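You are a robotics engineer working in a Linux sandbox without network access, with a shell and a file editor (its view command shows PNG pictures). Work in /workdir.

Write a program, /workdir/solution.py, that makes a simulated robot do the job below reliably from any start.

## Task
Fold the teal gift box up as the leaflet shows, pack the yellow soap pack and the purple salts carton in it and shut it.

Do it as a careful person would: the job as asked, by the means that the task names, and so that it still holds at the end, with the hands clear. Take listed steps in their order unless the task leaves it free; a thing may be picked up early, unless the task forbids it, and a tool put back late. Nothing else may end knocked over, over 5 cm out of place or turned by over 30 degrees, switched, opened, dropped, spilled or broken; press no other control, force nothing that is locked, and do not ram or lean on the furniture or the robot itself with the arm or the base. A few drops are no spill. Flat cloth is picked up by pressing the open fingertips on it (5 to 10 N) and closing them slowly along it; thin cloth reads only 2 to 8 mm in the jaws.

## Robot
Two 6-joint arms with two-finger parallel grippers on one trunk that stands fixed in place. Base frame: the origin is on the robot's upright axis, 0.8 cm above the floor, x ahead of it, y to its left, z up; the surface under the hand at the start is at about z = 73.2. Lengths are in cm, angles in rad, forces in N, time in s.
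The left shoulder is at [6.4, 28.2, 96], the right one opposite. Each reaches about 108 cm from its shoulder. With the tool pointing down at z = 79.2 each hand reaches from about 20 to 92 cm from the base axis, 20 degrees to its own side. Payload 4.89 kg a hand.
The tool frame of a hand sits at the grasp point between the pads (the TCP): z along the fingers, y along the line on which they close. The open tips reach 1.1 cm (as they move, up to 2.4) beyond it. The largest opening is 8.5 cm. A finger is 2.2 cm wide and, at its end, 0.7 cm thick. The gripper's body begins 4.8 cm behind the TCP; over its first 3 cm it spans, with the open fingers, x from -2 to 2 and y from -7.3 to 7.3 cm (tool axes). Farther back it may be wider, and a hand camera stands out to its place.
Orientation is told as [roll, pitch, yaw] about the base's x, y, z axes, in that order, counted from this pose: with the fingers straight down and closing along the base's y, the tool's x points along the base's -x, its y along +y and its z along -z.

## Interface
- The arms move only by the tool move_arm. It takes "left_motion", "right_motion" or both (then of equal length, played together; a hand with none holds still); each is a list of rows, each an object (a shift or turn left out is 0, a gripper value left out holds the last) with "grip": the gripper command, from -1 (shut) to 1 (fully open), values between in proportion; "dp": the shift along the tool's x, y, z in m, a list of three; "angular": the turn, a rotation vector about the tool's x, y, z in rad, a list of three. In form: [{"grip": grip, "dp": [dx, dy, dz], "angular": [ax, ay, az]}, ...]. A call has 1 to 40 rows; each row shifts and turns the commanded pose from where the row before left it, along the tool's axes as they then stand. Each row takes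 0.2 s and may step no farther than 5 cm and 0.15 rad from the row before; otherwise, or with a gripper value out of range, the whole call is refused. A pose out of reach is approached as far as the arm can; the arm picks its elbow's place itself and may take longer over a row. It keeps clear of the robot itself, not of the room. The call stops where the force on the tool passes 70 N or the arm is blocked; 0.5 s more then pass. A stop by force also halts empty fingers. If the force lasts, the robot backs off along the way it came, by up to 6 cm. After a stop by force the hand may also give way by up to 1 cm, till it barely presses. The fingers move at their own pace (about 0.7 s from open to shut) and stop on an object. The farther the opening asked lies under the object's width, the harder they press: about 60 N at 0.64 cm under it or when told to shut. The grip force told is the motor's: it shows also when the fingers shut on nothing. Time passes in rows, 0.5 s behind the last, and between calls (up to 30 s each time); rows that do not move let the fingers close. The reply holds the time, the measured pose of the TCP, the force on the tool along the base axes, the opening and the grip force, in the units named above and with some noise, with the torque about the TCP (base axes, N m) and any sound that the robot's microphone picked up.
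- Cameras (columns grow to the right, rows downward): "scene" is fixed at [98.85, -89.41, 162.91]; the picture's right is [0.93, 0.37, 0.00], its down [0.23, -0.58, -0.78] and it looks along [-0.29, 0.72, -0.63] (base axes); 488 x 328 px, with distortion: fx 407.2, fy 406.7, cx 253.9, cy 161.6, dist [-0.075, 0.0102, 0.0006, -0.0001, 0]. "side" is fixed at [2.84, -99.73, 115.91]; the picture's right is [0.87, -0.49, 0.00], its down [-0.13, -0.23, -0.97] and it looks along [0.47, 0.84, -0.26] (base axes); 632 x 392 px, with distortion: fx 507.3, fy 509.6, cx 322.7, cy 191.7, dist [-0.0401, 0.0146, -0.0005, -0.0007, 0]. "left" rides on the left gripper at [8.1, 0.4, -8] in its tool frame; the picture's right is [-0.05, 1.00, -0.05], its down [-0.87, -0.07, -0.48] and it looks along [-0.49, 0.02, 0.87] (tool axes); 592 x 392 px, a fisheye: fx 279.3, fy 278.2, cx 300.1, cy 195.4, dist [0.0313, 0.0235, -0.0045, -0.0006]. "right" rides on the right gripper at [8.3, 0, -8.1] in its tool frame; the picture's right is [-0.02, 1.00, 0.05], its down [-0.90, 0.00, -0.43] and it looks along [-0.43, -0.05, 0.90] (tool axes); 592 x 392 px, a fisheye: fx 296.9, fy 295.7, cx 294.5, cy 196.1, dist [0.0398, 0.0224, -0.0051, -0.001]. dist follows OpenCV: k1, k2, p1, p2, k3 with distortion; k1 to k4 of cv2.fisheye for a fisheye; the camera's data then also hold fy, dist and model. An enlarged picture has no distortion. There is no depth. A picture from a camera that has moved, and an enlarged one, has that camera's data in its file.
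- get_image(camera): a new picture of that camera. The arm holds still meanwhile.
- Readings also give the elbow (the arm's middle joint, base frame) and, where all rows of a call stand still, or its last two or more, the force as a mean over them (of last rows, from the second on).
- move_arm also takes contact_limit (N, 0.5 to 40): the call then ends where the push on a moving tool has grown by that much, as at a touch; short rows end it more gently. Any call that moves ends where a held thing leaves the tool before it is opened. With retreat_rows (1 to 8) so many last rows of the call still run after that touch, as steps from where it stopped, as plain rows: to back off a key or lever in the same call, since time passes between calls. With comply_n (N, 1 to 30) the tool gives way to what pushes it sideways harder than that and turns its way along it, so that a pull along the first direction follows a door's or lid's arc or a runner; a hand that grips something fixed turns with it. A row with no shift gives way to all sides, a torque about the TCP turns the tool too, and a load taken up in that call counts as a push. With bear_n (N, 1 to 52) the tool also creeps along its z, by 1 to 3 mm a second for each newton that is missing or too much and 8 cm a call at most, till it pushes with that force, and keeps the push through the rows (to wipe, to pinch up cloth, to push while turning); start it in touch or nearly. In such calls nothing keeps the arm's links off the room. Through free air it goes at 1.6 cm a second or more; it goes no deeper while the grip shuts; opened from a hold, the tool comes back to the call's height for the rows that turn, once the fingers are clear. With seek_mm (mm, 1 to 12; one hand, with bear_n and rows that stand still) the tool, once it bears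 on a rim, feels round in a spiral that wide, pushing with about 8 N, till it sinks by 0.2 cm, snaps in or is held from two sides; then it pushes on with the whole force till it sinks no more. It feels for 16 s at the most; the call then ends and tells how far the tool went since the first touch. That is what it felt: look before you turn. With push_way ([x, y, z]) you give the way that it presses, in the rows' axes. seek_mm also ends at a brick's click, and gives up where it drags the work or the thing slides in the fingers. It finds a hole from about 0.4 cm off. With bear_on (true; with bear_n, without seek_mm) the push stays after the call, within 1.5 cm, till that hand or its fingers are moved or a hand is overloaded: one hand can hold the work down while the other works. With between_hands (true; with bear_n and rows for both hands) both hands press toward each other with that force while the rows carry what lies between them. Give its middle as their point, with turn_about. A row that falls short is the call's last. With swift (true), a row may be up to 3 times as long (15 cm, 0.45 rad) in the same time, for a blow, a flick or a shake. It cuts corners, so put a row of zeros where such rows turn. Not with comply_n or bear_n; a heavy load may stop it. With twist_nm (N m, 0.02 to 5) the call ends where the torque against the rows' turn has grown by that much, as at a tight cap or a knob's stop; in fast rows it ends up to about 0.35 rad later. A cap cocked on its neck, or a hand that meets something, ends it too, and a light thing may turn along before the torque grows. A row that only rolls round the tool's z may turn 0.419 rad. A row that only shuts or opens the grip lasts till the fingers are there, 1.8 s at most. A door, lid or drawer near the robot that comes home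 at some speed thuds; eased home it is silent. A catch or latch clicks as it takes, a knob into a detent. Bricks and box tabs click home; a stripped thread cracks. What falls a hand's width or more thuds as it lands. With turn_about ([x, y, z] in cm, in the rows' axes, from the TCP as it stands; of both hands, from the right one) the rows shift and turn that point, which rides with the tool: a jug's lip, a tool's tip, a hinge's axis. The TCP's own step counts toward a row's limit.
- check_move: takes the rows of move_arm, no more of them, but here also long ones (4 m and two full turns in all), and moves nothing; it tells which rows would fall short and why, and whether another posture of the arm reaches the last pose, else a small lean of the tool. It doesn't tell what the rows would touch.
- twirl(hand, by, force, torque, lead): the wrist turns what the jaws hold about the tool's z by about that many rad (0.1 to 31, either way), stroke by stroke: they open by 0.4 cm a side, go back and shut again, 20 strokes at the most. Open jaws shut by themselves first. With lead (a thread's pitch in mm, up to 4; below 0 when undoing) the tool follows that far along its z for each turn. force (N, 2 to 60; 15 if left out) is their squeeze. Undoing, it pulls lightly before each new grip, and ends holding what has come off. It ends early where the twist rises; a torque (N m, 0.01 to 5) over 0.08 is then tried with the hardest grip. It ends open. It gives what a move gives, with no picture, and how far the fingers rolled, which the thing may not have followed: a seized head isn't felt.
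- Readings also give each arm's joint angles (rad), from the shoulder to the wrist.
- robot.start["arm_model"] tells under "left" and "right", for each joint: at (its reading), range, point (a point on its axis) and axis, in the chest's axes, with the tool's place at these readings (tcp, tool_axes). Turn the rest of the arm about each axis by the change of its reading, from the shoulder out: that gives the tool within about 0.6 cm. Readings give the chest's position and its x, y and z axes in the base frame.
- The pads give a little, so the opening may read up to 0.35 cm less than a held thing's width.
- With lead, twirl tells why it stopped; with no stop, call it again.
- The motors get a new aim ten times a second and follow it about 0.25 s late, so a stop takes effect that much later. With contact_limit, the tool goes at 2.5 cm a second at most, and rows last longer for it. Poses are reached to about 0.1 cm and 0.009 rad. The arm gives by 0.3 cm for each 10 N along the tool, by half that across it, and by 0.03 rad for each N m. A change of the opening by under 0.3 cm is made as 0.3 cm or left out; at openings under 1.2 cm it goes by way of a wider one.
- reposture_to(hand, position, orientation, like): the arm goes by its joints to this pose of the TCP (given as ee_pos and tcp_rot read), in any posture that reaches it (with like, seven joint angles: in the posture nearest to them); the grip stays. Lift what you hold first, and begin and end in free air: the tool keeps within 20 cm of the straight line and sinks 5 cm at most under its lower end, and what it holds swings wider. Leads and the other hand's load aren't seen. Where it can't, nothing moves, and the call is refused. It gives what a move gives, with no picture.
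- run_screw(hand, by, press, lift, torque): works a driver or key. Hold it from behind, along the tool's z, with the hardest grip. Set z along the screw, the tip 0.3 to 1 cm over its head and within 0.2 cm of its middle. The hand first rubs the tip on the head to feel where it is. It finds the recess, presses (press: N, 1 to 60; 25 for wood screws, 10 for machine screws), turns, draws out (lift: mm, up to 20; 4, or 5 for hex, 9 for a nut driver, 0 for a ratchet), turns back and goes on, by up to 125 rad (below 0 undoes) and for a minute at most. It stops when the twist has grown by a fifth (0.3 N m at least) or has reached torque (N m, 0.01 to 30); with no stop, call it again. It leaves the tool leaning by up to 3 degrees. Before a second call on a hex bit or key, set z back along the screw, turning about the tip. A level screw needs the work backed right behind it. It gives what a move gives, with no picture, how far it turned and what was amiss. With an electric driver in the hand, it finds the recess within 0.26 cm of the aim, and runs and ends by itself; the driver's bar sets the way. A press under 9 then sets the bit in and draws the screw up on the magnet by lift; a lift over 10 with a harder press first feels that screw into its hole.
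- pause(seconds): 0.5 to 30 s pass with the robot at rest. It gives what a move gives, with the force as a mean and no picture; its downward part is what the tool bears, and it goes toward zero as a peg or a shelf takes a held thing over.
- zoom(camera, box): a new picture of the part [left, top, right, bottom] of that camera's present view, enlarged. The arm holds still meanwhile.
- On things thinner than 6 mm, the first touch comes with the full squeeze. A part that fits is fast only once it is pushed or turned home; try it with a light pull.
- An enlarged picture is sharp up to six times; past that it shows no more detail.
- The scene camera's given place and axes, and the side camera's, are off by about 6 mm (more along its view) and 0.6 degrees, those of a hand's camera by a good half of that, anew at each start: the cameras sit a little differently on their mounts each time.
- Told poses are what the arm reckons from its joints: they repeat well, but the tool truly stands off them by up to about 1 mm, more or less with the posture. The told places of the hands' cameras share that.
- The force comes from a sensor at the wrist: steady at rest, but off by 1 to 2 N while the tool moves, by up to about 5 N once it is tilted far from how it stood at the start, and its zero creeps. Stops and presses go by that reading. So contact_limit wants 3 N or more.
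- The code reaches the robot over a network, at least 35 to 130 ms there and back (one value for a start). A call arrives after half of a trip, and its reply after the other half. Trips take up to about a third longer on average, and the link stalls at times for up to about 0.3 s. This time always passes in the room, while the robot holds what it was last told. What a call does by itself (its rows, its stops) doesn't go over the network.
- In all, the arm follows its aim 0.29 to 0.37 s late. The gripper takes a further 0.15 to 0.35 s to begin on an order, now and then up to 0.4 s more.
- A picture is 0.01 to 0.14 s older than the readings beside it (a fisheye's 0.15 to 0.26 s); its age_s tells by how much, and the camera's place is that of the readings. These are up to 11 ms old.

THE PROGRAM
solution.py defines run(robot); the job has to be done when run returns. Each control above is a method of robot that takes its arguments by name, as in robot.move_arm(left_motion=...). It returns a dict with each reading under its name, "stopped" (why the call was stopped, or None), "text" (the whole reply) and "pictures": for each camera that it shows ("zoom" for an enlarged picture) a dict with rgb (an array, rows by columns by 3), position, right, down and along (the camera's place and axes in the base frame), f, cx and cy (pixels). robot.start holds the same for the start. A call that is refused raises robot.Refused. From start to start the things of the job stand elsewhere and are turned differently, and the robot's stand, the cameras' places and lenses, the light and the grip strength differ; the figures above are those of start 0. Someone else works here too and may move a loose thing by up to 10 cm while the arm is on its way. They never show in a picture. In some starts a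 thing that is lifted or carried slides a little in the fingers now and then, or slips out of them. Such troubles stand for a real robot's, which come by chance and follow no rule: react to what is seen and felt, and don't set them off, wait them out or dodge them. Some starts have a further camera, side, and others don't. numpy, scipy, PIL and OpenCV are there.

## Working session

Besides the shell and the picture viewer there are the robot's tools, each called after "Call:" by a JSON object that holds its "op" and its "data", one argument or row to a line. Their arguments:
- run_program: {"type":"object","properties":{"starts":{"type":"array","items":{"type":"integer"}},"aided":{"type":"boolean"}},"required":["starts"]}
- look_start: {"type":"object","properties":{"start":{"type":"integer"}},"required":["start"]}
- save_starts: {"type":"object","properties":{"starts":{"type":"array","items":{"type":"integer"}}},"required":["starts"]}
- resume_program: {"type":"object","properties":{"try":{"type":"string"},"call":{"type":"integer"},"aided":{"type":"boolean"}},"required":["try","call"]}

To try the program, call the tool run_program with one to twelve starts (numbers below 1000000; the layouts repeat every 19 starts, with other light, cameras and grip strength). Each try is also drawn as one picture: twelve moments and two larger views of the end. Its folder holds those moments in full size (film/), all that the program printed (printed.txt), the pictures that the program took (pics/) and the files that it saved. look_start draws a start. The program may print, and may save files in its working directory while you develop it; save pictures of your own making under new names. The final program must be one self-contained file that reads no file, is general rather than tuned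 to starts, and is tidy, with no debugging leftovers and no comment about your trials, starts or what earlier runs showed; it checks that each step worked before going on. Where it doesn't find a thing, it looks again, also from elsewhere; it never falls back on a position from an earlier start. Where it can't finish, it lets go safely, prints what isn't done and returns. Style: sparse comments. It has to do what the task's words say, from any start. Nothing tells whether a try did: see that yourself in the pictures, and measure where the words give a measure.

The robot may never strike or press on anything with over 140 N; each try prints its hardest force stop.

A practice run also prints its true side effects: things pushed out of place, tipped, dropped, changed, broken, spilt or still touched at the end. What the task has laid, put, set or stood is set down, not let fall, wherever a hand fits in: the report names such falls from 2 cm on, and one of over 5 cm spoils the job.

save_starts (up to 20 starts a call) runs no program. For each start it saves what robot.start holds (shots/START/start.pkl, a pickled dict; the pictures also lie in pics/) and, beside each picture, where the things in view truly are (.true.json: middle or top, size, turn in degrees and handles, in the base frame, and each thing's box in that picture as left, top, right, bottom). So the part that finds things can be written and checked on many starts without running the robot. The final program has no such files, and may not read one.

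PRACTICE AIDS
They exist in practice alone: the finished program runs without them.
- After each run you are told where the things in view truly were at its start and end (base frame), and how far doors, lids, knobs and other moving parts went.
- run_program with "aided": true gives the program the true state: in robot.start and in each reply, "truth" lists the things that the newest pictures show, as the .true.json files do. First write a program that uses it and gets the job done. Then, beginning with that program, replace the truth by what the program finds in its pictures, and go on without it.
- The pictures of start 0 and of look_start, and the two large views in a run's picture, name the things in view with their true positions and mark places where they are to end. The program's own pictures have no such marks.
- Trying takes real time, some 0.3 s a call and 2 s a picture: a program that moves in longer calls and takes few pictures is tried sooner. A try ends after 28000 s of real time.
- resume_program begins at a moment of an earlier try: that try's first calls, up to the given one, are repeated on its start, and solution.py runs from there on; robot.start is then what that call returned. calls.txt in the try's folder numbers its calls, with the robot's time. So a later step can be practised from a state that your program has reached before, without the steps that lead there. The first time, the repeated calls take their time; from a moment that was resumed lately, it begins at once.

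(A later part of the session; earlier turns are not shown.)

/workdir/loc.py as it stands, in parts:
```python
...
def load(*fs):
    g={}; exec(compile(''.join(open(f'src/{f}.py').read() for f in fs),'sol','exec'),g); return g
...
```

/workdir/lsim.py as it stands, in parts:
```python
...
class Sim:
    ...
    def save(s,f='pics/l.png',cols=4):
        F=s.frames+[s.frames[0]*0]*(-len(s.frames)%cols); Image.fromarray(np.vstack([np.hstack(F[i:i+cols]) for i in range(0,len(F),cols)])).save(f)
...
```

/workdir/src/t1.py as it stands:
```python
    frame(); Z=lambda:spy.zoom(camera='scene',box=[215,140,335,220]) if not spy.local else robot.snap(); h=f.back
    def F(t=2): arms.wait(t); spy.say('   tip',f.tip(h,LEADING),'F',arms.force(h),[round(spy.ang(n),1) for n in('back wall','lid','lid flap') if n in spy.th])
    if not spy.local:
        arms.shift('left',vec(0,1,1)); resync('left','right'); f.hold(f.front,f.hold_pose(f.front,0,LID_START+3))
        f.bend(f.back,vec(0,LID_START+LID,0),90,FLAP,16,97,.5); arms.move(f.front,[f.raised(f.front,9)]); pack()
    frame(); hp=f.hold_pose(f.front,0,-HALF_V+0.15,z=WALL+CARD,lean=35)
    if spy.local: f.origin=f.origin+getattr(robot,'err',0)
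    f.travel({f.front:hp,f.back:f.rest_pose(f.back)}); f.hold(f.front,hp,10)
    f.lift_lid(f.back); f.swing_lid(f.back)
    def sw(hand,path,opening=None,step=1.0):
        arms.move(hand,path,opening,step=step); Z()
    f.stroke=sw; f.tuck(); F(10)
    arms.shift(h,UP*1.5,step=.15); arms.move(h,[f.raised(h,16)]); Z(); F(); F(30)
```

```bash
cd /workdir && python3 - <<'E'
from PIL import Image
import json
S=[17,36,18,37,10,29,2,6,12]
M=Image.new('RGB',(1200,810))
for i,s in enumerate(S):
    M.paste(Image.open(f'shots/{s}/pics/000_scene.png').resize((400,270)),(i%3*400,i//3*270)); j=json.load(open(f'shots/{s}/pics/000_scene.json')); print(s,j['position'],j['along'])
M.save('pics/m.png')
E
```

```text
17 [85.48, -54.38, 149.07] [-0.3848, 0.5806, -0.7175]
36 [20.79, -61.36, 137.27] [0.3384, 0.7077, -0.6202]
18 [71.08, -107.48, 211.21] [-0.1513, 0.6583, -0.7374]
37 [88.21, -107.56, 206.8] [-0.2624, 0.6514, -0.7119]
10 [87.86, -82.02, 166.34] [-0.2756, 0.6331, -0.7233]
29 [71.38, -53.49, 150.27] [-0.2356, 0.6112, -0.7556]
2 [82.31, -55.7, 145.27] [-0.3145, 0.6348, -0.7058]
6 [72.04, -62.63, 147.55] [0.0533, 0.7232, -0.6886]
12 [67.16, -53.83, 148.61] [-0.0039, 0.7219, -0.6919]
```

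View /workdir/pics/m.png

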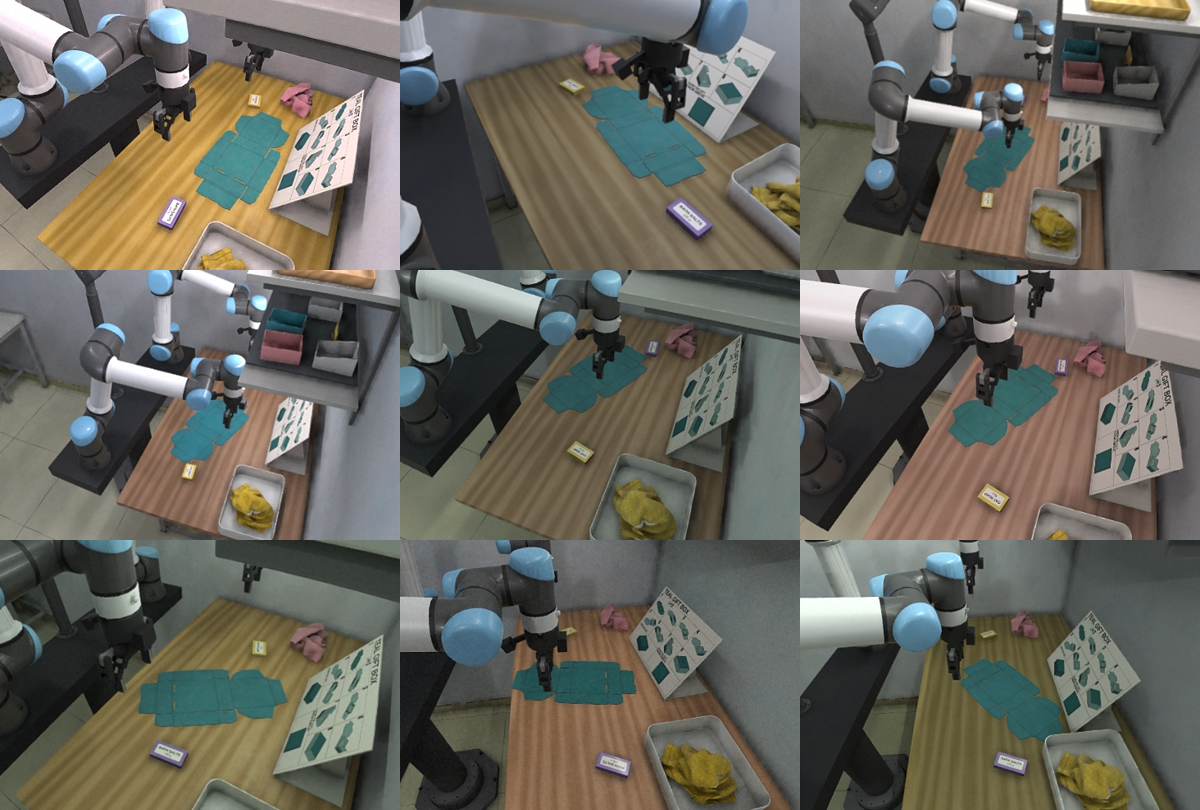

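```bash
cd /workdir && ls && cat mk.sh && wc -l src/*
```

```text
e1.py
flt.sh
lib0.py
loc.py
lsim.py
m.py
mk.sh
mont.py
pics
runs
shots
solution.py
src
start0
t.py
vis.py
zm.py
#!/bin/bash
# dev build: mk.sh ["body"]
cd /workdir; [ -n "$1" ] && echo "    $1" > src/t1.py; cat src/a_core.py src/c_fold.py src/d_pack.py src/x_truth.py src/th.py src/t1.py > solution.py
  165 src/a_core.py
  250 src/c_fold.py
   65 src/d_pack.py
  248 src/old_c_fold_handover.py
   13 src/t1.py
    1 src/t2.py
   12 src/t_tuck.py
   62 src/th.py
   32 src/x_truth.py
  848 total
```

```bash
cd /workdir && cat src/a_core.py src/c_fold.py
```

```text
"""Fold the teal gift box as the leaflet shows, pack the soap and the salts in it and shut it.

Lengths are in cm and angles in degrees. The box frame has its origin on the table under the middle
of the box's floor, u across the box (away from the robot), v toward the lid and z up.
"""
import cv2
import numpy as np
from scipy import ndimage
from scipy.optimize import least_squares
from scipy.spatial.transform import Rotation

HANDS = ('left', 'right')
DOWN = np.diag([-1.0, 1.0, -1.0])
UP = np.array([0.0, 0.0, 1.0])
MAX_OPENING = 8.5
PAD_HALF = 1.1
PAD_THICK = 0.7
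CARD = 0.3


class Failed(Exception):
    pass


def vec(*values):
    return np.array(values, float)


def sin(a):
    return np.sin(np.radians(a))


def cos(a):
    return np.cos(np.radians(a))


def heading(a):
    return vec(cos(a), sin(a), 0)


def bearing(v):
    return np.degrees(np.arctan2(v[1], v[0]))


def wrap(a, period=360):
    return (a + period / 2) % period - period / 2


def turn(axis, a):
    return cv2.Rodrigues(np.radians(a) * np.asarray(axis, float))[0]


def tool(camera, lean=0, toward=None):
    """Fingers down with the camera on the side `camera`, then the wrist leant over toward `toward`."""
    toward = camera if toward is None else toward
    return turn(heading(toward + 90), lean) @ turn(UP, camera - 180) @ DOWN


def tip_reach(opening):
    """How far the fingertips stand beyond the TCP; they swing on links."""
    return np.sqrt(5.75 ** 2 - (opening / 2 - 0.57) ** 2) - 3.28


TIP = tip_reach(0)


class Arms:
    """Turns paths of absolute poses into rows, and keeps track of the commanded poses."""

    def __init__(self, robot):
        self.robot = robot
        self.reply = robot.start
        self.aim = {h: self.pose(h) for h in HANDS}
        self.heard = ''

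    def pose(self, hand):
        rot = Rotation.from_euler('xyz', self.reply[hand + '_tcp_rot']).as_matrix()
        return np.array(self.reply[hand + '_ee_pos'], float), rot @ DOWN

    def force(self, hand):
        return np.array(self.reply.get(hand + '_mean force', self.reply[hand + '_force']), float)

    def opening(self, hand):
        return self.reply[hand + '_grip_width']

    def wait(self, seconds):
        self.reply = self.robot.pause(seconds=seconds)
        self.heard = self.reply['text']

    @staticmethod
    def split(hand, rot):
        """A rotation as the tool's lean and its yaw, the yaw counted within the wrist's range."""
        axis = np.cross(-UP, rot[:, 2])
        size = np.linalg.norm(axis)
        lean = axis / max(size, 1e-9) * np.degrees(np.arctan2(size, -rot[2, 2]))
        middle = -26 if hand == 'left' else 26
        return lean, middle + wrap(bearing(turn(lean, 1).T @ -rot[:, 0]) - middle)

    def blend(self, hand, r0, r1, parts):
        (lean0, yaw0), (lean1, yaw1) = self.split(hand, r0), self.split(hand, r1)
        return [turn(lean0 + (lean1 - lean0) * f, 1) @ turn(UP, yaw0 + (yaw1 - yaw0) * f) @ DOWN for f in parts]

    def halfway(self, hand, r0, r1):
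        return self.blend(hand, r0, r1, [0.5])[0]

    def sample(self, hand, path, step, swing):
        poses = []
        p0, r0 = self.aim[hand]
        for p1, r1, *own_step in path:
            angle = np.degrees(Rotation.from_matrix(r0.T @ r1).magnitude())
            n = int(np.ceil(max(1, np.linalg.norm(p1 - p0) / (own_step or [step])[0], angle / swing)))
            while True:
                parts = np.linspace(0, 1, n + 1)
                rots = self.blend(hand, r0, r1, parts)
                if min(np.trace(a.T @ b) for a, b in zip(rots, rots[1:])) >= 1 + 2 * cos(swing + 0.05):
                    break
                n += 1
            poses += [(p0 + (p1 - p0) * f, r) for f, r in zip(parts[1:], rots[1:])]
            p0, r0 = p1, r1
        return poses

    def play(self, paths, openings=None, step=4.0, swift=False, **options):
        """Runs one path a hand. Returns False where the robot stopped short."""
        openings = openings or {}
        tracks = {h: self.sample(h, path, step, 17 if swift else 8.4) for h, path in paths.items()}
        count = max(len(t) for t in tracks.values())
        if swift:
            options['swift'] = True
        self.heard = ''
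        for first in range(0, count, 40):
            motions, ends = {}, {}
            for hand, track in tracks.items():
                p0, r0 = self.aim[hand]
                rows = []
                for i in range(first, min(count, first + 40)):
                    p1, r1 = track[min(i, len(track) - 1)]
                    rows.append({'dp': np.round(r0.T @ (p1 - p0) / 100, 7).tolist(),
                                 'angular': np.round(Rotation.from_matrix(r0.T @ r1).as_rotvec(), 7).tolist()})
                    p0, r0 = p1, r1
                if first == 0 and openings.get(hand) is not None:
                    rows[0]['grip'] = float(np.clip(2 * openings[hand] / MAX_OPENING - 1, -1, 1))
                motions[hand + '_motion'] = rows
                ends[hand] = (p0, r0)
            self.reply = self.robot.move_arm(**motions, **options)
            self.aim.update(ends)
            self.heard += self.reply['text']
            if self.reply['stopped'] or 'out of reach' in self.reply['text']:
                for hand in tracks:
                    self.aim[hand] = self.pose(hand)
                return False
        return True

    def move(self, hand, path, opening=None, **options):
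        return self.play({hand: path}, {hand: opening}, **options)

    def shifted(self, hand, by):
        return self.aim[hand][0] + by, self.aim[hand][1]

    def shift(self, hand, by, **options):
        return self.move(hand, [self.shifted(hand, by)], **options)

    def set_opening(self, hand, opening):
        return self.move(hand, [self.aim[hand]], opening)


HALF_U, HALF_V, WALL = 7.15, 7.65, 5.32
EAR_V = 7.33
TOP_STRIP, INNER = 0.68, 5.15
LID, LID_HALF, WING, FLAP = 14.3, 6.71, 4.54, 4.4
LID_START = HALF_V + WALL
FACE = -HALF_V - 0.05
LEADING = vec(-PAD_HALF, 0, TIP)
HEEL = vec(PAD_HALF, 0, TIP)


class Folder:
    """The strokes that fold the card, in the box frame. One hand holds the card down, the other folds."""

    def __init__(self, arms):
        self.arms = arms
        self.origin, self.axes = np.zeros(3), np.eye(3)
        self.front, self.back = HANDS

    def set_frame(self, origin, yaw):
        along = heading(yaw + 90)
        across = heading(yaw) * np.sign(along[1])
        self.origin, self.axes = np.array(origin, float), np.column_stack([across, along, UP])
        self.front, self.back = ('right', 'left') if along[1] > 0 else ('left', 'right')

    def at(self, point, rot, part=vec(0, 0, TIP), step=None):
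        """The TCP's pose that puts `part` of the tool on `point` of the box frame."""
        pose = (self.origin + self.axes @ (point - rot @ part),
                self.axes @ rot * vec(1, np.sign(np.linalg.det(self.axes)), 1))
        return pose if step is None else pose + (step,)

    def tip(self, hand, part=vec(0, 0, TIP)):
        p, rot = self.arms.pose(hand)
        return self.axes.T @ (p + rot @ part - self.origin)

    def push(self, hand):
        return -self.axes.T @ self.arms.force(hand)

    def raised(self, hand, height):
        p, rot = self.arms.aim[hand]
        return p + UP * max(0.0, self.origin[2] + height + TIP - p[2]), rot

    def stroke(self, hand, path, opening=None, step=1.0):
        if not self.arms.move(hand, path, opening, step=step):
            raise Failed('the %s hand was stopped: %s' % (hand, self.arms.reply['stopped']))

    def travel(self, goals, openings=None, height=8.0):
        """Up to a clear height, then across to above each hand's goal, passing the other hand on its own side."""
        paths = {}
        for hand, (p, rot, *_) in goals.items():
            start = self.raised(hand, height)
            end = (p + UP * max(0.0, self.origin[2] + height + TIP - p[2]), rot)
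            paths[hand] = [start, start, end]
            other = self.arms.aim[HANDS[hand == 'left']][0]
            if len(goals) == 1 and (start[0][0] - other[0]) * (end[0][0] - other[0]) < 0:
                side = 1 if hand == 'left' else -1
                middle = (start[0] + end[0]) / 2
                middle[1] = side * max(side * middle[1], side * other[1] + 13)
                paths[hand].insert(2, (middle, self.arms.halfway(hand, start[1], rot)))
        if not self.arms.play(paths, openings or dict.fromkeys(goals, 0), step=5, swift=True):
            raise Failed('a hand was stopped on its way: %s' % self.arms.reply['stopped'])

    def rest_pose(self, hand):
        return self.at(vec(-4, -24 if hand == self.front else 36, 16), tool(180))

    def hold_pose(self, hand, u, v, z=CARD, lean=30, skew=0):
        side = 270 + skew if hand == self.front else 90 - skew
        return self.at(vec(u, v, z), tool(side, lean), HEEL)

    def hold(self, hand, pose, newtons=22):
        """Presses the shut fingertips down at `pose`."""
        p, rot = pose
        idle = self.push(hand)[2]
        self.stroke(hand, [(p + UP * 0.8, rot, 3), (p - UP * (0.1 + newtons / 22), rot, 0.5)])
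        missing = newtons - (idle - self.push(hand)[2])
        if abs(missing) > 0.3 * newtons:
            self.stroke(hand, [self.arms.shifted(hand, -UP * np.clip(missing / 22, -0.8, 0.8))], step=0.4)

    def edge_pose(self, hinge, out, length):
        return self.at(hinge + heading(out) * (length + 0.7), tool(out), LEADING)

    def lift_edge(self, hand, hinge, out, length, to=48, newtons=9):
        """Presses on the cut edge of a flat panel and swings it up, so that a finger gets under it.

        Returns how much farther out than expected the edge was felt.
        """
        way, rot = heading(out), tool(out)
        idle = self.push(hand)
        depth = 0.45
        self.stroke(hand, [self.at(hinge + way * (length + 0.7) + UP * 0.8, rot, LEADING, 3),
                           self.at(hinge + way * (length + 0.7) - UP * 0.06, rot, LEADING, 0.3),
                           self.at(hinge + way * (length - depth) - UP * 0.06, rot, LEADING, 0.25)])
        felt = (idle - self.push(hand)) @ way
        offset = (self.tip(hand, LEADING) - hinge) @ way - length + 0.02 * felt
        depth += np.clip((newtons - felt) / 20, -0.3, 0.45)
        path = [self.at(hinge + way * (length - depth) - UP * 0.06, rot, LEADING, 0.15)]
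        for a in np.linspace(0, to, 13):
            r = length - depth - 0.002 * a
            path.append(self.at(hinge + way * r * cos(a) + UP * (r * sin(a) - 0.03), rot, LEADING))
        self.stroke(hand, path)
        return offset if felt > 3 else 0.0

    def bend_pose(self, hinge, out, length, a):
        """The finger's narrow side against the outside of a panel that stands at the angle a."""
        way = heading(out)
        along, outside = way * cos(a) + UP * sin(a), way * sin(a) - UP * cos(a)
        lean = np.interp(a, [15, 55, 165, 187], [0, 22, 22, 0])
        lap = 1.15
        rim = hinge + UP * CARD / 2 + along * length + outside * CARD / 2
        if a + lean >= 90:
            return self.at(rim - along * lap, tool(out, lean), LEADING)
        rim = rim - way * np.interp(a, [40, 65], [0.2, 0])
        return self.at(rim, tool(out, lean), LEADING - vec(0, 0, min(lap, rim[2] - 0.05)))

    def bend(self, hand, hinge, out, length, now, to, dwell=7):
        """Folds a panel that rests at the angle `now` over to `to` and lets it spring back."""
        way = heading(out)
        start = max(14, now - 15)
        first = self.bend_pose(hinge, out, length, start)
        clear = first[0] + self.axes @ way * 0.9
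        above = vec(*clear[:2], max(clear[2], self.arms.aim[hand][0][2]))
        angles = np.linspace(start, to, int((to - start) / 9) + 2)
        arc = [self.bend_pose(hinge, out, length, a) for a in angles]
        self.stroke(hand, [(above, first[1], 2), (clear, first[1], 1.5)] + arc)
        self.arms.wait(dwell)
        self.stroke(hand, [self.bend_pose(hinge, out, length, a) for a in np.linspace(to, 0.45 * to, 6)], step=2)

    def ear_pose(self, su, sv, a, z=1.2, gap=0.0):
        along = vec(-su * sin(a), sv * cos(a), 0)
        outside = vec(su * cos(a), sv * sin(a), 0)
        point = vec(su * HALF_U, sv * EAR_V, z) + along * 4.2 + outside * (CARD / 2 + gap)
        return self.at(point, tool(bearing(outside), 8), LEADING)

    def ear_start(self, su, sv):
        return self.at(vec(su * (HALF_U + 5), sv * (EAR_V - 0.7), 1.2), tool(90 - 90 * su, 8), LEADING)

    def bend_ear(self, hand, su, sv, to):
        arc = [self.ear_pose(su, sv, a) for a in np.linspace(0, to, int(to / 8.3) + 2)]
        self.stroke(hand, [self.ear_start(su, sv) + (2.5,), self.ear_pose(su, sv, 0, gap=3)] + arc, step=1.5)
        self.arms.wait(5)
        self.stroke(hand, [self.ear_pose(su, sv, a) for a in np.linspace(to, 72, 8)], step=2)

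    @staticmethod
    def inner_wall_point(wall, roll, reach):
        """On the outside of the inner wall, `reach` from its crease, with the front wall at `wall`."""
        def way(a):
            return vec(0, -cos(a), sin(a))
        strip = roll / 3
        return (vec(0, -HALF_V, CARD / 2) + way(wall) * WALL + way(wall + strip) * TOP_STRIP
                + way(wall + roll) * reach + way(wall + roll - 90) * CARD / 2)

    def raise_front(self, hand):
        """From under its lip, stands the front wall up and creases the inner wall over."""
        path = [self.at(self.inner_wall_point(wall, roll, INNER), tool(270, lean), LEADING - UP * lap)
                for wall, roll, lean, lap in ((0, 16, 0, 1.35), (5, 25, 8, 1.8), (13, 36, 20, 2.3), (26, 40, 28, 2.7))]
        p, rot = path[0]
        clear = p - self.axes[:, 1] * 0.9
        path = [(vec(*clear[:2], self.arms.aim[hand][0][2]), rot, 2), (clear, rot, 1.5)] + path
        path += [self.at(self.inner_wall_point(wall, roll, reach), tool(270, 25), LEADING) for wall, roll, reach in
                 ((40, 38, 2.3), (56, 35, 2.3), (72, 33, 2.5), (86, 32, 2.9), (90, 48, 3.4), (90, 70, 3.7), (90, 92, 3.7))]
        self.stroke(hand, path)
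        self.arms.wait(3)
        self.stroke(hand, [self.at(vec(0, v, z), tool(270, 25), LEADING) for v, z in ((-5, 9), (-8, 10.5), (-13, 11))], step=2)

    def jaw_pose(self, v, z, lean, opening, toward=270):
        """Jaws across the front wall, placed by the tip of the outer pad."""
        outer = vec(0, -max(opening, 1) / 2, tip_reach(opening))
        return self.at(vec(-3, v, z), tool(180, lean, toward), outer)

    def roll_in(self, hand):
        """Takes the front wall between the jaws and folds the inner wall down over the ears."""
        path = [self.jaw_pose(v, z, 42, 5.2) for v, z in ((-21, 3.2), (-15.5, 4.2), (-12, 4.4), (-9.5, 3.9), (FACE, 3.7))]
        self.travel({hand: path[0]}, {hand: 5.2})
        self.stroke(hand, path, step=1.4)
        self.stroke(hand, [self.jaw_pose(FACE, 3.7, 42, 3.8)] * 2
                    + [self.jaw_pose(FACE, z, lean, 3.8) for z, lean in ((3.5, 28), (3.2, 14), (2.8, 0))], 3.8)
        for opening in (2.4, 1.5):
            self.arms.move(hand, [self.jaw_pose(FACE - 0.05, 2.2, 0, opening)] * 3, opening)
        self.arms.move(hand, [self.jaw_pose(FACE - 0.05, 2.2, lean, 1.5, 180) for lean in (8, 16, 24, 32)])
        self.arms.move(hand, [self.jaw_pose(FACE - 0.05, 2.2, 32, 1, 180)] * 3, 0.9)

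    def seat_tabs(self, hand):
        p, rot = self.at(vec(3, -HALF_V + 0.5, WALL + 0.6), tool(90, 8, 0))
        self.travel({hand: (p, rot)}, height=9)
        self.stroke(hand, [(p + UP * 0.5, rot)])
        for i in range(6):
            self.arms.shift(hand, -UP * 0.55, step=0.3)

    @staticmethod
    def lid_point(wall, lid, reach, outside=CARD / 2):
        def way(a):
            return vec(0, cos(a), sin(a))
        return vec(0, HALF_V, CARD / 2) + way(wall) * WALL + way(wall + lid) * reach + way(wall + lid - 90) * outside

    def wing_pose(self, wall):
        """Jaws on the near wing, with the lid and the back wall raised as one."""
        swing, hinge = turn((1, 0, 0), wall), vec(0, HALF_V, CARD / 2)
        point = vec(-LID_HALF + 2.2 * sin(7), WALL + 8, 2.2)
        return self.at(hinge + swing @ point, swing @ turn((0, 1, 0), 7) @ tool(90, 28))

    def lift_lid(self, hand):
        """Lifts the lid by a wing till the back crease keeps it off the table."""
        grasp = self.wing_pose(0)
        self.travel({hand: grasp}, {hand: 3.5})
        self.stroke(hand, [grasp], step=2)
        self.arms.set_opening(hand, 0)
        self.stroke(hand, [self.wing_pose(wall) for wall in (3, 10, 18, 26, 34, 42, 50, 58, 62)], step=2.5)
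        self.arms.wait(4)
        self.stroke(hand, [self.wing_pose(wall) for wall in (54, 46, 38, 30)], step=2.5)
        self.arms.set_opening(hand, 3.0)
        self.stroke(hand, [self.arms.shifted(hand, -self.arms.aim[hand][1][:, 2] * 6)], step=2)

    def lid_pose(self, wall, lid, lean, reach, lap=0.0):
        return self.at(self.lid_point(wall, lid, reach + lap), tool(90, lean), LEADING - UP * lap)

    def swing_lid(self, hand):
        """Gets under the lid, stands the back wall up, then slides down near the lid's crease and bends that."""
        far = LID - 2.5
        first = self.lid_pose(12, 0, 35, far, 2.5)
        clear = (first[0] + self.axes[:, 1] * 6, first[1])
        self.travel({hand: clear}, height=19)
        path = [clear + (2.5,), first] + [self.lid_pose(wall, lid, 35, far, 2.5) for wall, lid in ((20, 0), (32, 3), (45, 8))]
        path += [self.lid_pose(wall, lid, 35, far) for wall, lid in ((55, 12), (66, 13), (77, 14), (86, 13))]
        self.stroke(hand, path + [self.lid_pose(87, 8, 30, PRESS_AT)], step=1.8)
        self.stroke(hand, [self.lid_pose(90, lid, 32 - lid / 3, PRESS_AT) for lid in (12, 22, 32, 42, 50)])

    def guide_pose(self, lid, flap, reach):
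        a = 90 + lid + flap
        point = self.lid_point(90, lid, LID, 0) + vec(0, cos(a), sin(a)) * reach + vec(0, sin(a), -cos(a)) * CARD / 2
        return self.at(point, tool(270, 15), LEADING)

    def tuck(self):
        """One finger lowers the lid while the other steers the flap in behind the inner wall."""
        def front(v, z, lean):
            return self.at(vec(0, v, z), tool(270, lean), LEADING)

        def back(lid):
            return self.lid_pose(90, lid, max(0, 0.45 * (84 - lid)), PRESS_AT)
        self.stroke(self.front, [front(-6, 7.5, 35), front(-12, 9, 25), front(-12, 13, 15)], step=2)
        self.stroke(self.back, [back(58), back(66)])
        self.arms.play({self.back: [back(lid) for lid in np.linspace(66, 71, 11)],
                        self.front: [self.guide_pose(*at) for at in np.linspace((65, 30, 3.6), (62, 114, 3.0), 11)]})
        self.arms.play({self.back: [back(lid) for lid in np.linspace(71, 84, 10)],
                        self.front: [self.guide_pose(*at) for at in np.linspace((62, 114, 3.0), (75, 110, 2.9), 8)]})
        self.stroke(self.front, [front(-7.5, 6.4, 15) + (0.4,), front(-12, 8, 20)], step=2)
        self.stroke(self.back, [back(100)], step=0.15)


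PRESS_AT = 4.5
```

```bash
cd /workdir && cat src/d_pack.py src/x_truth.py src/th.py src/t1.py
```

```text
class Item:
    def __init__(self, name, place, yaw, size):
        self.name, self.place, self.yaw, self.size = name, np.array(place, float), yaw, size


class Packer:
    def __init__(self, folder):
        self.box, self.arms = folder, folder.arms

    def grip_pose(self, place, camera, size, depth):
        """Jaws across a pack that lies on `place`, their tips `depth` under its top."""
        return place + UP * (size[2] - depth + tip_reach(size[1])), tool(camera)

    def squeeze(self, hand, width):
        """Closes by small steps, so that the pack is held no harder than it needs."""
        for opening in width - vec(0.15, 0.46, 0.77):
            self.arms.move(hand, [self.arms.aim[hand]] * 2, opening)
            if self.arms.reply[hand + '_grip_force'] > 10:
                return True
        return False

    def pick(self, hand, item):
        camera = 180 + wrap(item.yaw, 180)
        p, rot = self.grip_pose(item.place, camera, item.size, item.size[2] - 0.35)
        self.box.travel({hand: (p, rot)}, {hand: MAX_OPENING})
        self.box.stroke(hand, [(p + UP * 2.5, rot, 2.5), (p, rot, 0.8)])
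        return self.squeeze(hand, item.size[1])

    def carry(self, hand, item, place, camera):
        p, rot = self.grip_pose(place, camera, item.size, item.size[2] - 0.35)
        up = self.box.raised(hand, 7.2)
        self.box.stroke(hand, [up + (1.5,), (vec(*p[:2], up[0][2]), rot, 3), (p + UP * 1.2, rot, 1.5), (p - UP * 0.1, rot, 0.4)])
        self.arms.set_opening(hand, item.size[1] + 0.7)

    def spot(self, v, z):
        return self.box.origin + self.box.axes @ vec(0, v, z)

    def pack_first(self, hand, item):
        box = self.box
        self.carry(hand, item, self.spot(-0.2, CARD), bearing(-box.axes[:, 0]))
        box.stroke(hand, [box.raised(hand, 8)], step=2)

        def pusher(v, z):
            return box.at(vec(0, v, z), tool(270), vec(PAD_HALF, 0, tip_reach(4)))
        behind, end = item.size[1] / 2 + 0.7, PACK_FRONT + item.size[1]
        held = box.hold_pose(box.back, 0, LID_START + 5)
        box.travel({box.front: pusher(behind, 1.2), box.back: held}, {box.front: 4, box.back: 0})
        box.hold(box.back, held, 10)
        box.stroke(box.front, [pusher(behind, 3.2) + (2,), pusher(behind, 1.2), pusher(end, 1.2) + (0.6,), pusher(end, 1.2), pusher(end + 0.5, 1.2), pusher(end + 0.5, 8) + (3,)])

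    def pack_second(self, hand, item, first):
        box, camera = self.box, bearing(-self.box.axes[:, 0])
        self.carry(hand, item, self.spot(-1.2, CARD + first.size[2]), camera)
        def pose(v, z):
            return self.grip_pose(self.spot(v, z), camera, item.size, 0.55)
        top = CARD + first.size[2]
        box.stroke(hand, [pose(-1.2, top)])
        self.squeeze(hand, item.size[1])
        v = PACK_FRONT + first.size[1] + 0.3 + item.size[1] / 2
        box.stroke(hand, [pose(-1.2, top + 0.4), pose(v, top + 0.4), pose(v, top + 0.4), pose(v, top - item.size[2] + 0.6) + (0.4,)])
        self.arms.set_opening(hand, item.size[1] + 0.4)
        box.stroke(hand, [box.raised(hand, 8)], step=2)


PACK_FRONT = -5.3
SH={'left side':'Ls','right side':'Rs','left front ear':'Lfe','right front ear':'Rfe','left back ear':'Lbe','right back ear':'Rbe','front wall':'F','wall top':'T','inner wall':'I','back wall':'B','lid':'lid','left lid wing':'Lw','right lid wing':'Rw','lid flap':'fl'}
import sys
np.set_printoptions(precision=2,suppress=True,linewidth=200)
class Spy:
    """development only: logs every call with the true state"""
    def __init__(s,robot):
        s.robot=robot; s.Refused=robot.Refused; s.start=robot.start; s.th={}; s.last={}; s.note(robot.start); s.local=type(robot).__name__=='Sim'; s.log=sys.stdout if s.local else open('log.txt','w'); s.n=0; s.quiet=False
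    def note(s,r):
        for t in r.get('truth') or []: s.th[t['name'].replace('teal gift box ', '')] = t
    def say(s,*a): print(*a,file=s.log,flush=True)
    def ang(s,n): return s.th[n]['now']
    def __getattr__(s,name):
        def f(**kw):
            r=getattr(s.robot,name)(**kw); s.note(r); s.n+=1
            if name in('move_arm','pause') and not s.quiet:
                fr=sys._getframe(1); names=[]
                while fr: names.append(fr.f_code.co_name); fr=fr.f_back
                tag=[n for n in names if n not in('play','move','stroke','shift','wait','set_opening')][0]
                o=f"{s.n} {tag} t={r['time_s']:.0f}"
                if 'teal gift box' in s.th:
                    b=s.th['teal gift box']; cur={v:round(s.th[k]['now']) for k,v in SH.items() if k in s.th}; cur['box']='%.1f,%.1f,%.0f'%(*b['centre'][:2],b['yaw'])+(' TILT%d'%b['tilt'] if b['tilt'] else '')
                    for k,v in (('yellow soap pack','soap'),('purple salts carton','salts')):
                        if k in s.th: cur[v]='%.1f,%.1f,%.1f,%.0f'%(*s.th[k]['centre'],s.th[k]['yaw'])+(' TILT%d'%s.th[k]['tilt'] if s.th[k].get('tilt') else '')
                    o+=''.join(f' {k}={v}' for k,v in cur.items() if s.last.get(k,0)!=v); s.last=cur
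                for h in HANDS:
                    F=np.array(r.get(h+'_mean force',r[h+'_force']))
                    if np.linalg.norm(F)>3 and (h+'_motion' in kw or name=='pause'): o+=f' {h[0]}F=%.0f,%.0f,%.0f'%tuple(F)
                    if h+'_motion' in kw and 0.05<r[h+'_grip_width']<8.3: o+=f" w={r[h+'_grip_width']}"
                ex=[l for l in r['text'].split('\n') if l and not l.startswith(('left_','right_','chest','time_s','left joints','right joints'))]
                s.say(o+(' !! '+' | '.join(ex)[:260] if ex else '')+(' STOP' if r['stopped'] else '')+(s.robot.report()[4:] if s.local else ''))
            return r
        return f
def run(robot):
    spy=Spy(robot); arms=Arms(spy); f=Folder(arms)
    if len(spy.th)<16: spy.get_image(camera='scene'); spy.get_image(camera='side'); spy.get_image(camera='left')
    def frame():
        b=spy.th['teal gift box']; yaw=b['yaw']
        pv=lambda n:np.array(spy.th[n]['pivot']) if 'pivot' in spy.th.get(n,{}) else None
        if pv('front wall') is not None:
            for n in ('lid flap','lid','back wall'):
                if pv(n) is not None and 'back wall' in spy.th and (n=='back wall' or abs(spy.ang('back wall'))<60):
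                    y=bearing(pv(n)-pv('front wall'))-90
                    if abs(wrap(y-yaw))<0.8: yaw=y
                    break
        f.set_frame([*b['centre'][:2],74.4],yaw)
    frame()
    def resync(*hands):
        for h in hands: arms.shift(h,UP*3); arms.wait(.5); arms.aim[h]=arms.pose(h)
    def stepwise(hand,path,opening=None,step=1.0):
        for p in path: arms.move(hand,[p],opening,step=step)
    pk=Packer(f)
    def item(n):
        t=spy.th[{'soap':'yellow soap pack','salts':'purple salts carton'}[n]]; return Item(n,[*t['centre'][:2],f.origin[2]],t['yaw'],t['size'])
    def pack():
        frame(); a,b=item('soap'),item('salts'); ha,hb=[HANDS[int(i.place[1]<0)] for i in(a,b)]
        f.travel({hb:f.rest_pose(hb)}); spy.say(pk.pick(ha,a),arms.reply[ha+'_grip_force']); pk.pack_first(ha,a); f.travel({ha:f.rest_pose(ha)}); frame()
        spy.say(pk.pick(hb,b),arms.reply[hb+'_grip_force']); pk.pack_second(hb,b,a)
    nm=lambda su:'right' if su*np.linalg.det(f.axes)>0 else 'left'
    def panel(worker,name,hinge,out,L,to,want):
        f.travel({worker:f.edge_pose(hinge,out,L)})
        off=f.lift_edge(worker,hinge,out,L); spy.say('off',round(off,2))
        f.bend(worker,hinge+vec(0,2.5,0)*('wing' in name),out,L,16,to)
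    def sides(which=(1,-1)):
        for su in which:
            frame(); hp=f.hold_pose(f.front,-4 if su>0 else 2.6,0); f.travel({f.back:f.edge_pose(vec(su*HALF_U,0,0),90-90*su,WALL)}); f.travel({f.front:hp},height=8 if su>0 else 1.5); f.hold(f.front,hp)
            frame(); panel(f.back,nm(su)+' side',vec(su*HALF_U,0,0),90-90*su,WALL,166,88)
    def ears(sv):
        worker,holder=(f.back,f.front)[::sv]
        frame(); hp=f.hold_pose(holder,0,-sv*3,lean=30)
        if sv>0: f.travel({worker:f.ear_start(-1,sv)})
        else: f.travel({worker:f.ear_start(-1,sv)})
        f.travel({holder:hp}); f.hold(holder,hp)
        for su in (-1,1):
            if su==1: f.travel({worker:f.ear_start(su,sv)})
            n=nm(su)+(' back ear' if sv>0 else ' front ear'); to=150
            f.bend_ear(worker,su,sv,to)
    def front():
        frame(); hinge=vec(0,-HALF_V-WALL,0); h=f.front
        f.travel({h:f.edge_pose(hinge,270,TOP_STRIP+INNER)}); off=f.lift_edge(h,hinge,270,TOP_STRIP+INNER); spy.say('off',round(off,2))
        f.raise_front(h); f.roll_in(h); seat()
    def seat():
        f.seat_tabs(f.back); arms.set_opening(f.front,3); arms.move(f.back,[f.raised(f.back,9)]); arms.move(f.front,[f.raised(f.front,9)])
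    def wings():
        mid=LID_START+8
        for su in (1,-1):
            frame(); hp=f.hold_pose(f.front,-4 if su>0 else 2.6,mid); f.travel({f.back:f.edge_pose(vec(su*LID_HALF,mid,0),90-90*su,WING)}); f.travel({f.front:hp},height=8 if su>0 else 1.5); f.hold(f.front,hp)
            frame(); panel(f.back,nm(su)+' lid wing',vec(su*LID_HALF,mid,0),90-90*su,WING,172,96)
    def flap():
        frame(); hp=f.hold_pose(f.front,0,LID_START+3); f.travel({f.back:f.edge_pose(vec(0,LID_START+LID,0),90,FLAP)}); f.travel({f.front:hp}); f.hold(f.front,hp)
        panel(f.back,'lid flap',vec(0,LID_START+LID,0),90,FLAP,184,100)
    def shut():
        frame(); hp=f.hold_pose(f.front,0,-HALF_V+0.15,z=WALL+CARD,lean=35)
        f.travel({f.front:hp,f.back:f.rest_pose(f.back)}); f.hold(f.front,hp,10)
        f.lift_lid(f.back); f.swing_lid(f.back); f.stroke=stepwise; f.tuck(); arms.move(f.back,[f.raised(f.back,16)])
    frame(); Z=lambda:spy.zoom(camera='scene',box=[215,140,335,220]) if not spy.local else robot.snap(); h=f.back
    def F(t=2): arms.wait(t); spy.say('   tip',f.tip(h,LEADING),'F',arms.force(h),[round(spy.ang(n),1) for n in('back wall','lid','lid flap') if n in spy.th])
    if not spy.local:
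        arms.shift('left',vec(0,1,1)); resync('left','right'); f.hold(f.front,f.hold_pose(f.front,0,LID_START+3))
        f.bend(f.back,vec(0,LID_START+LID,0),90,FLAP,16,97,.5); arms.move(f.front,[f.raised(f.front,9)]); pack()
    frame(); hp=f.hold_pose(f.front,0,-HALF_V+0.15,z=WALL+CARD,lean=35)
    if spy.local: f.origin=f.origin+getattr(robot,'err',0)
    f.travel({f.front:hp,f.back:f.rest_pose(f.back)}); f.hold(f.front,hp,10)
    f.lift_lid(f.back); f.swing_lid(f.back)
    def sw(hand,path,opening=None,step=1.0):
        arms.move(hand,path,opening,step=step); Z()
    f.stroke=sw; f.tuck(); F(10)
    arms.shift(h,UP*1.5,step=.15); arms.move(h,[f.raised(h,16)]); Z(); F(); F(30)
```

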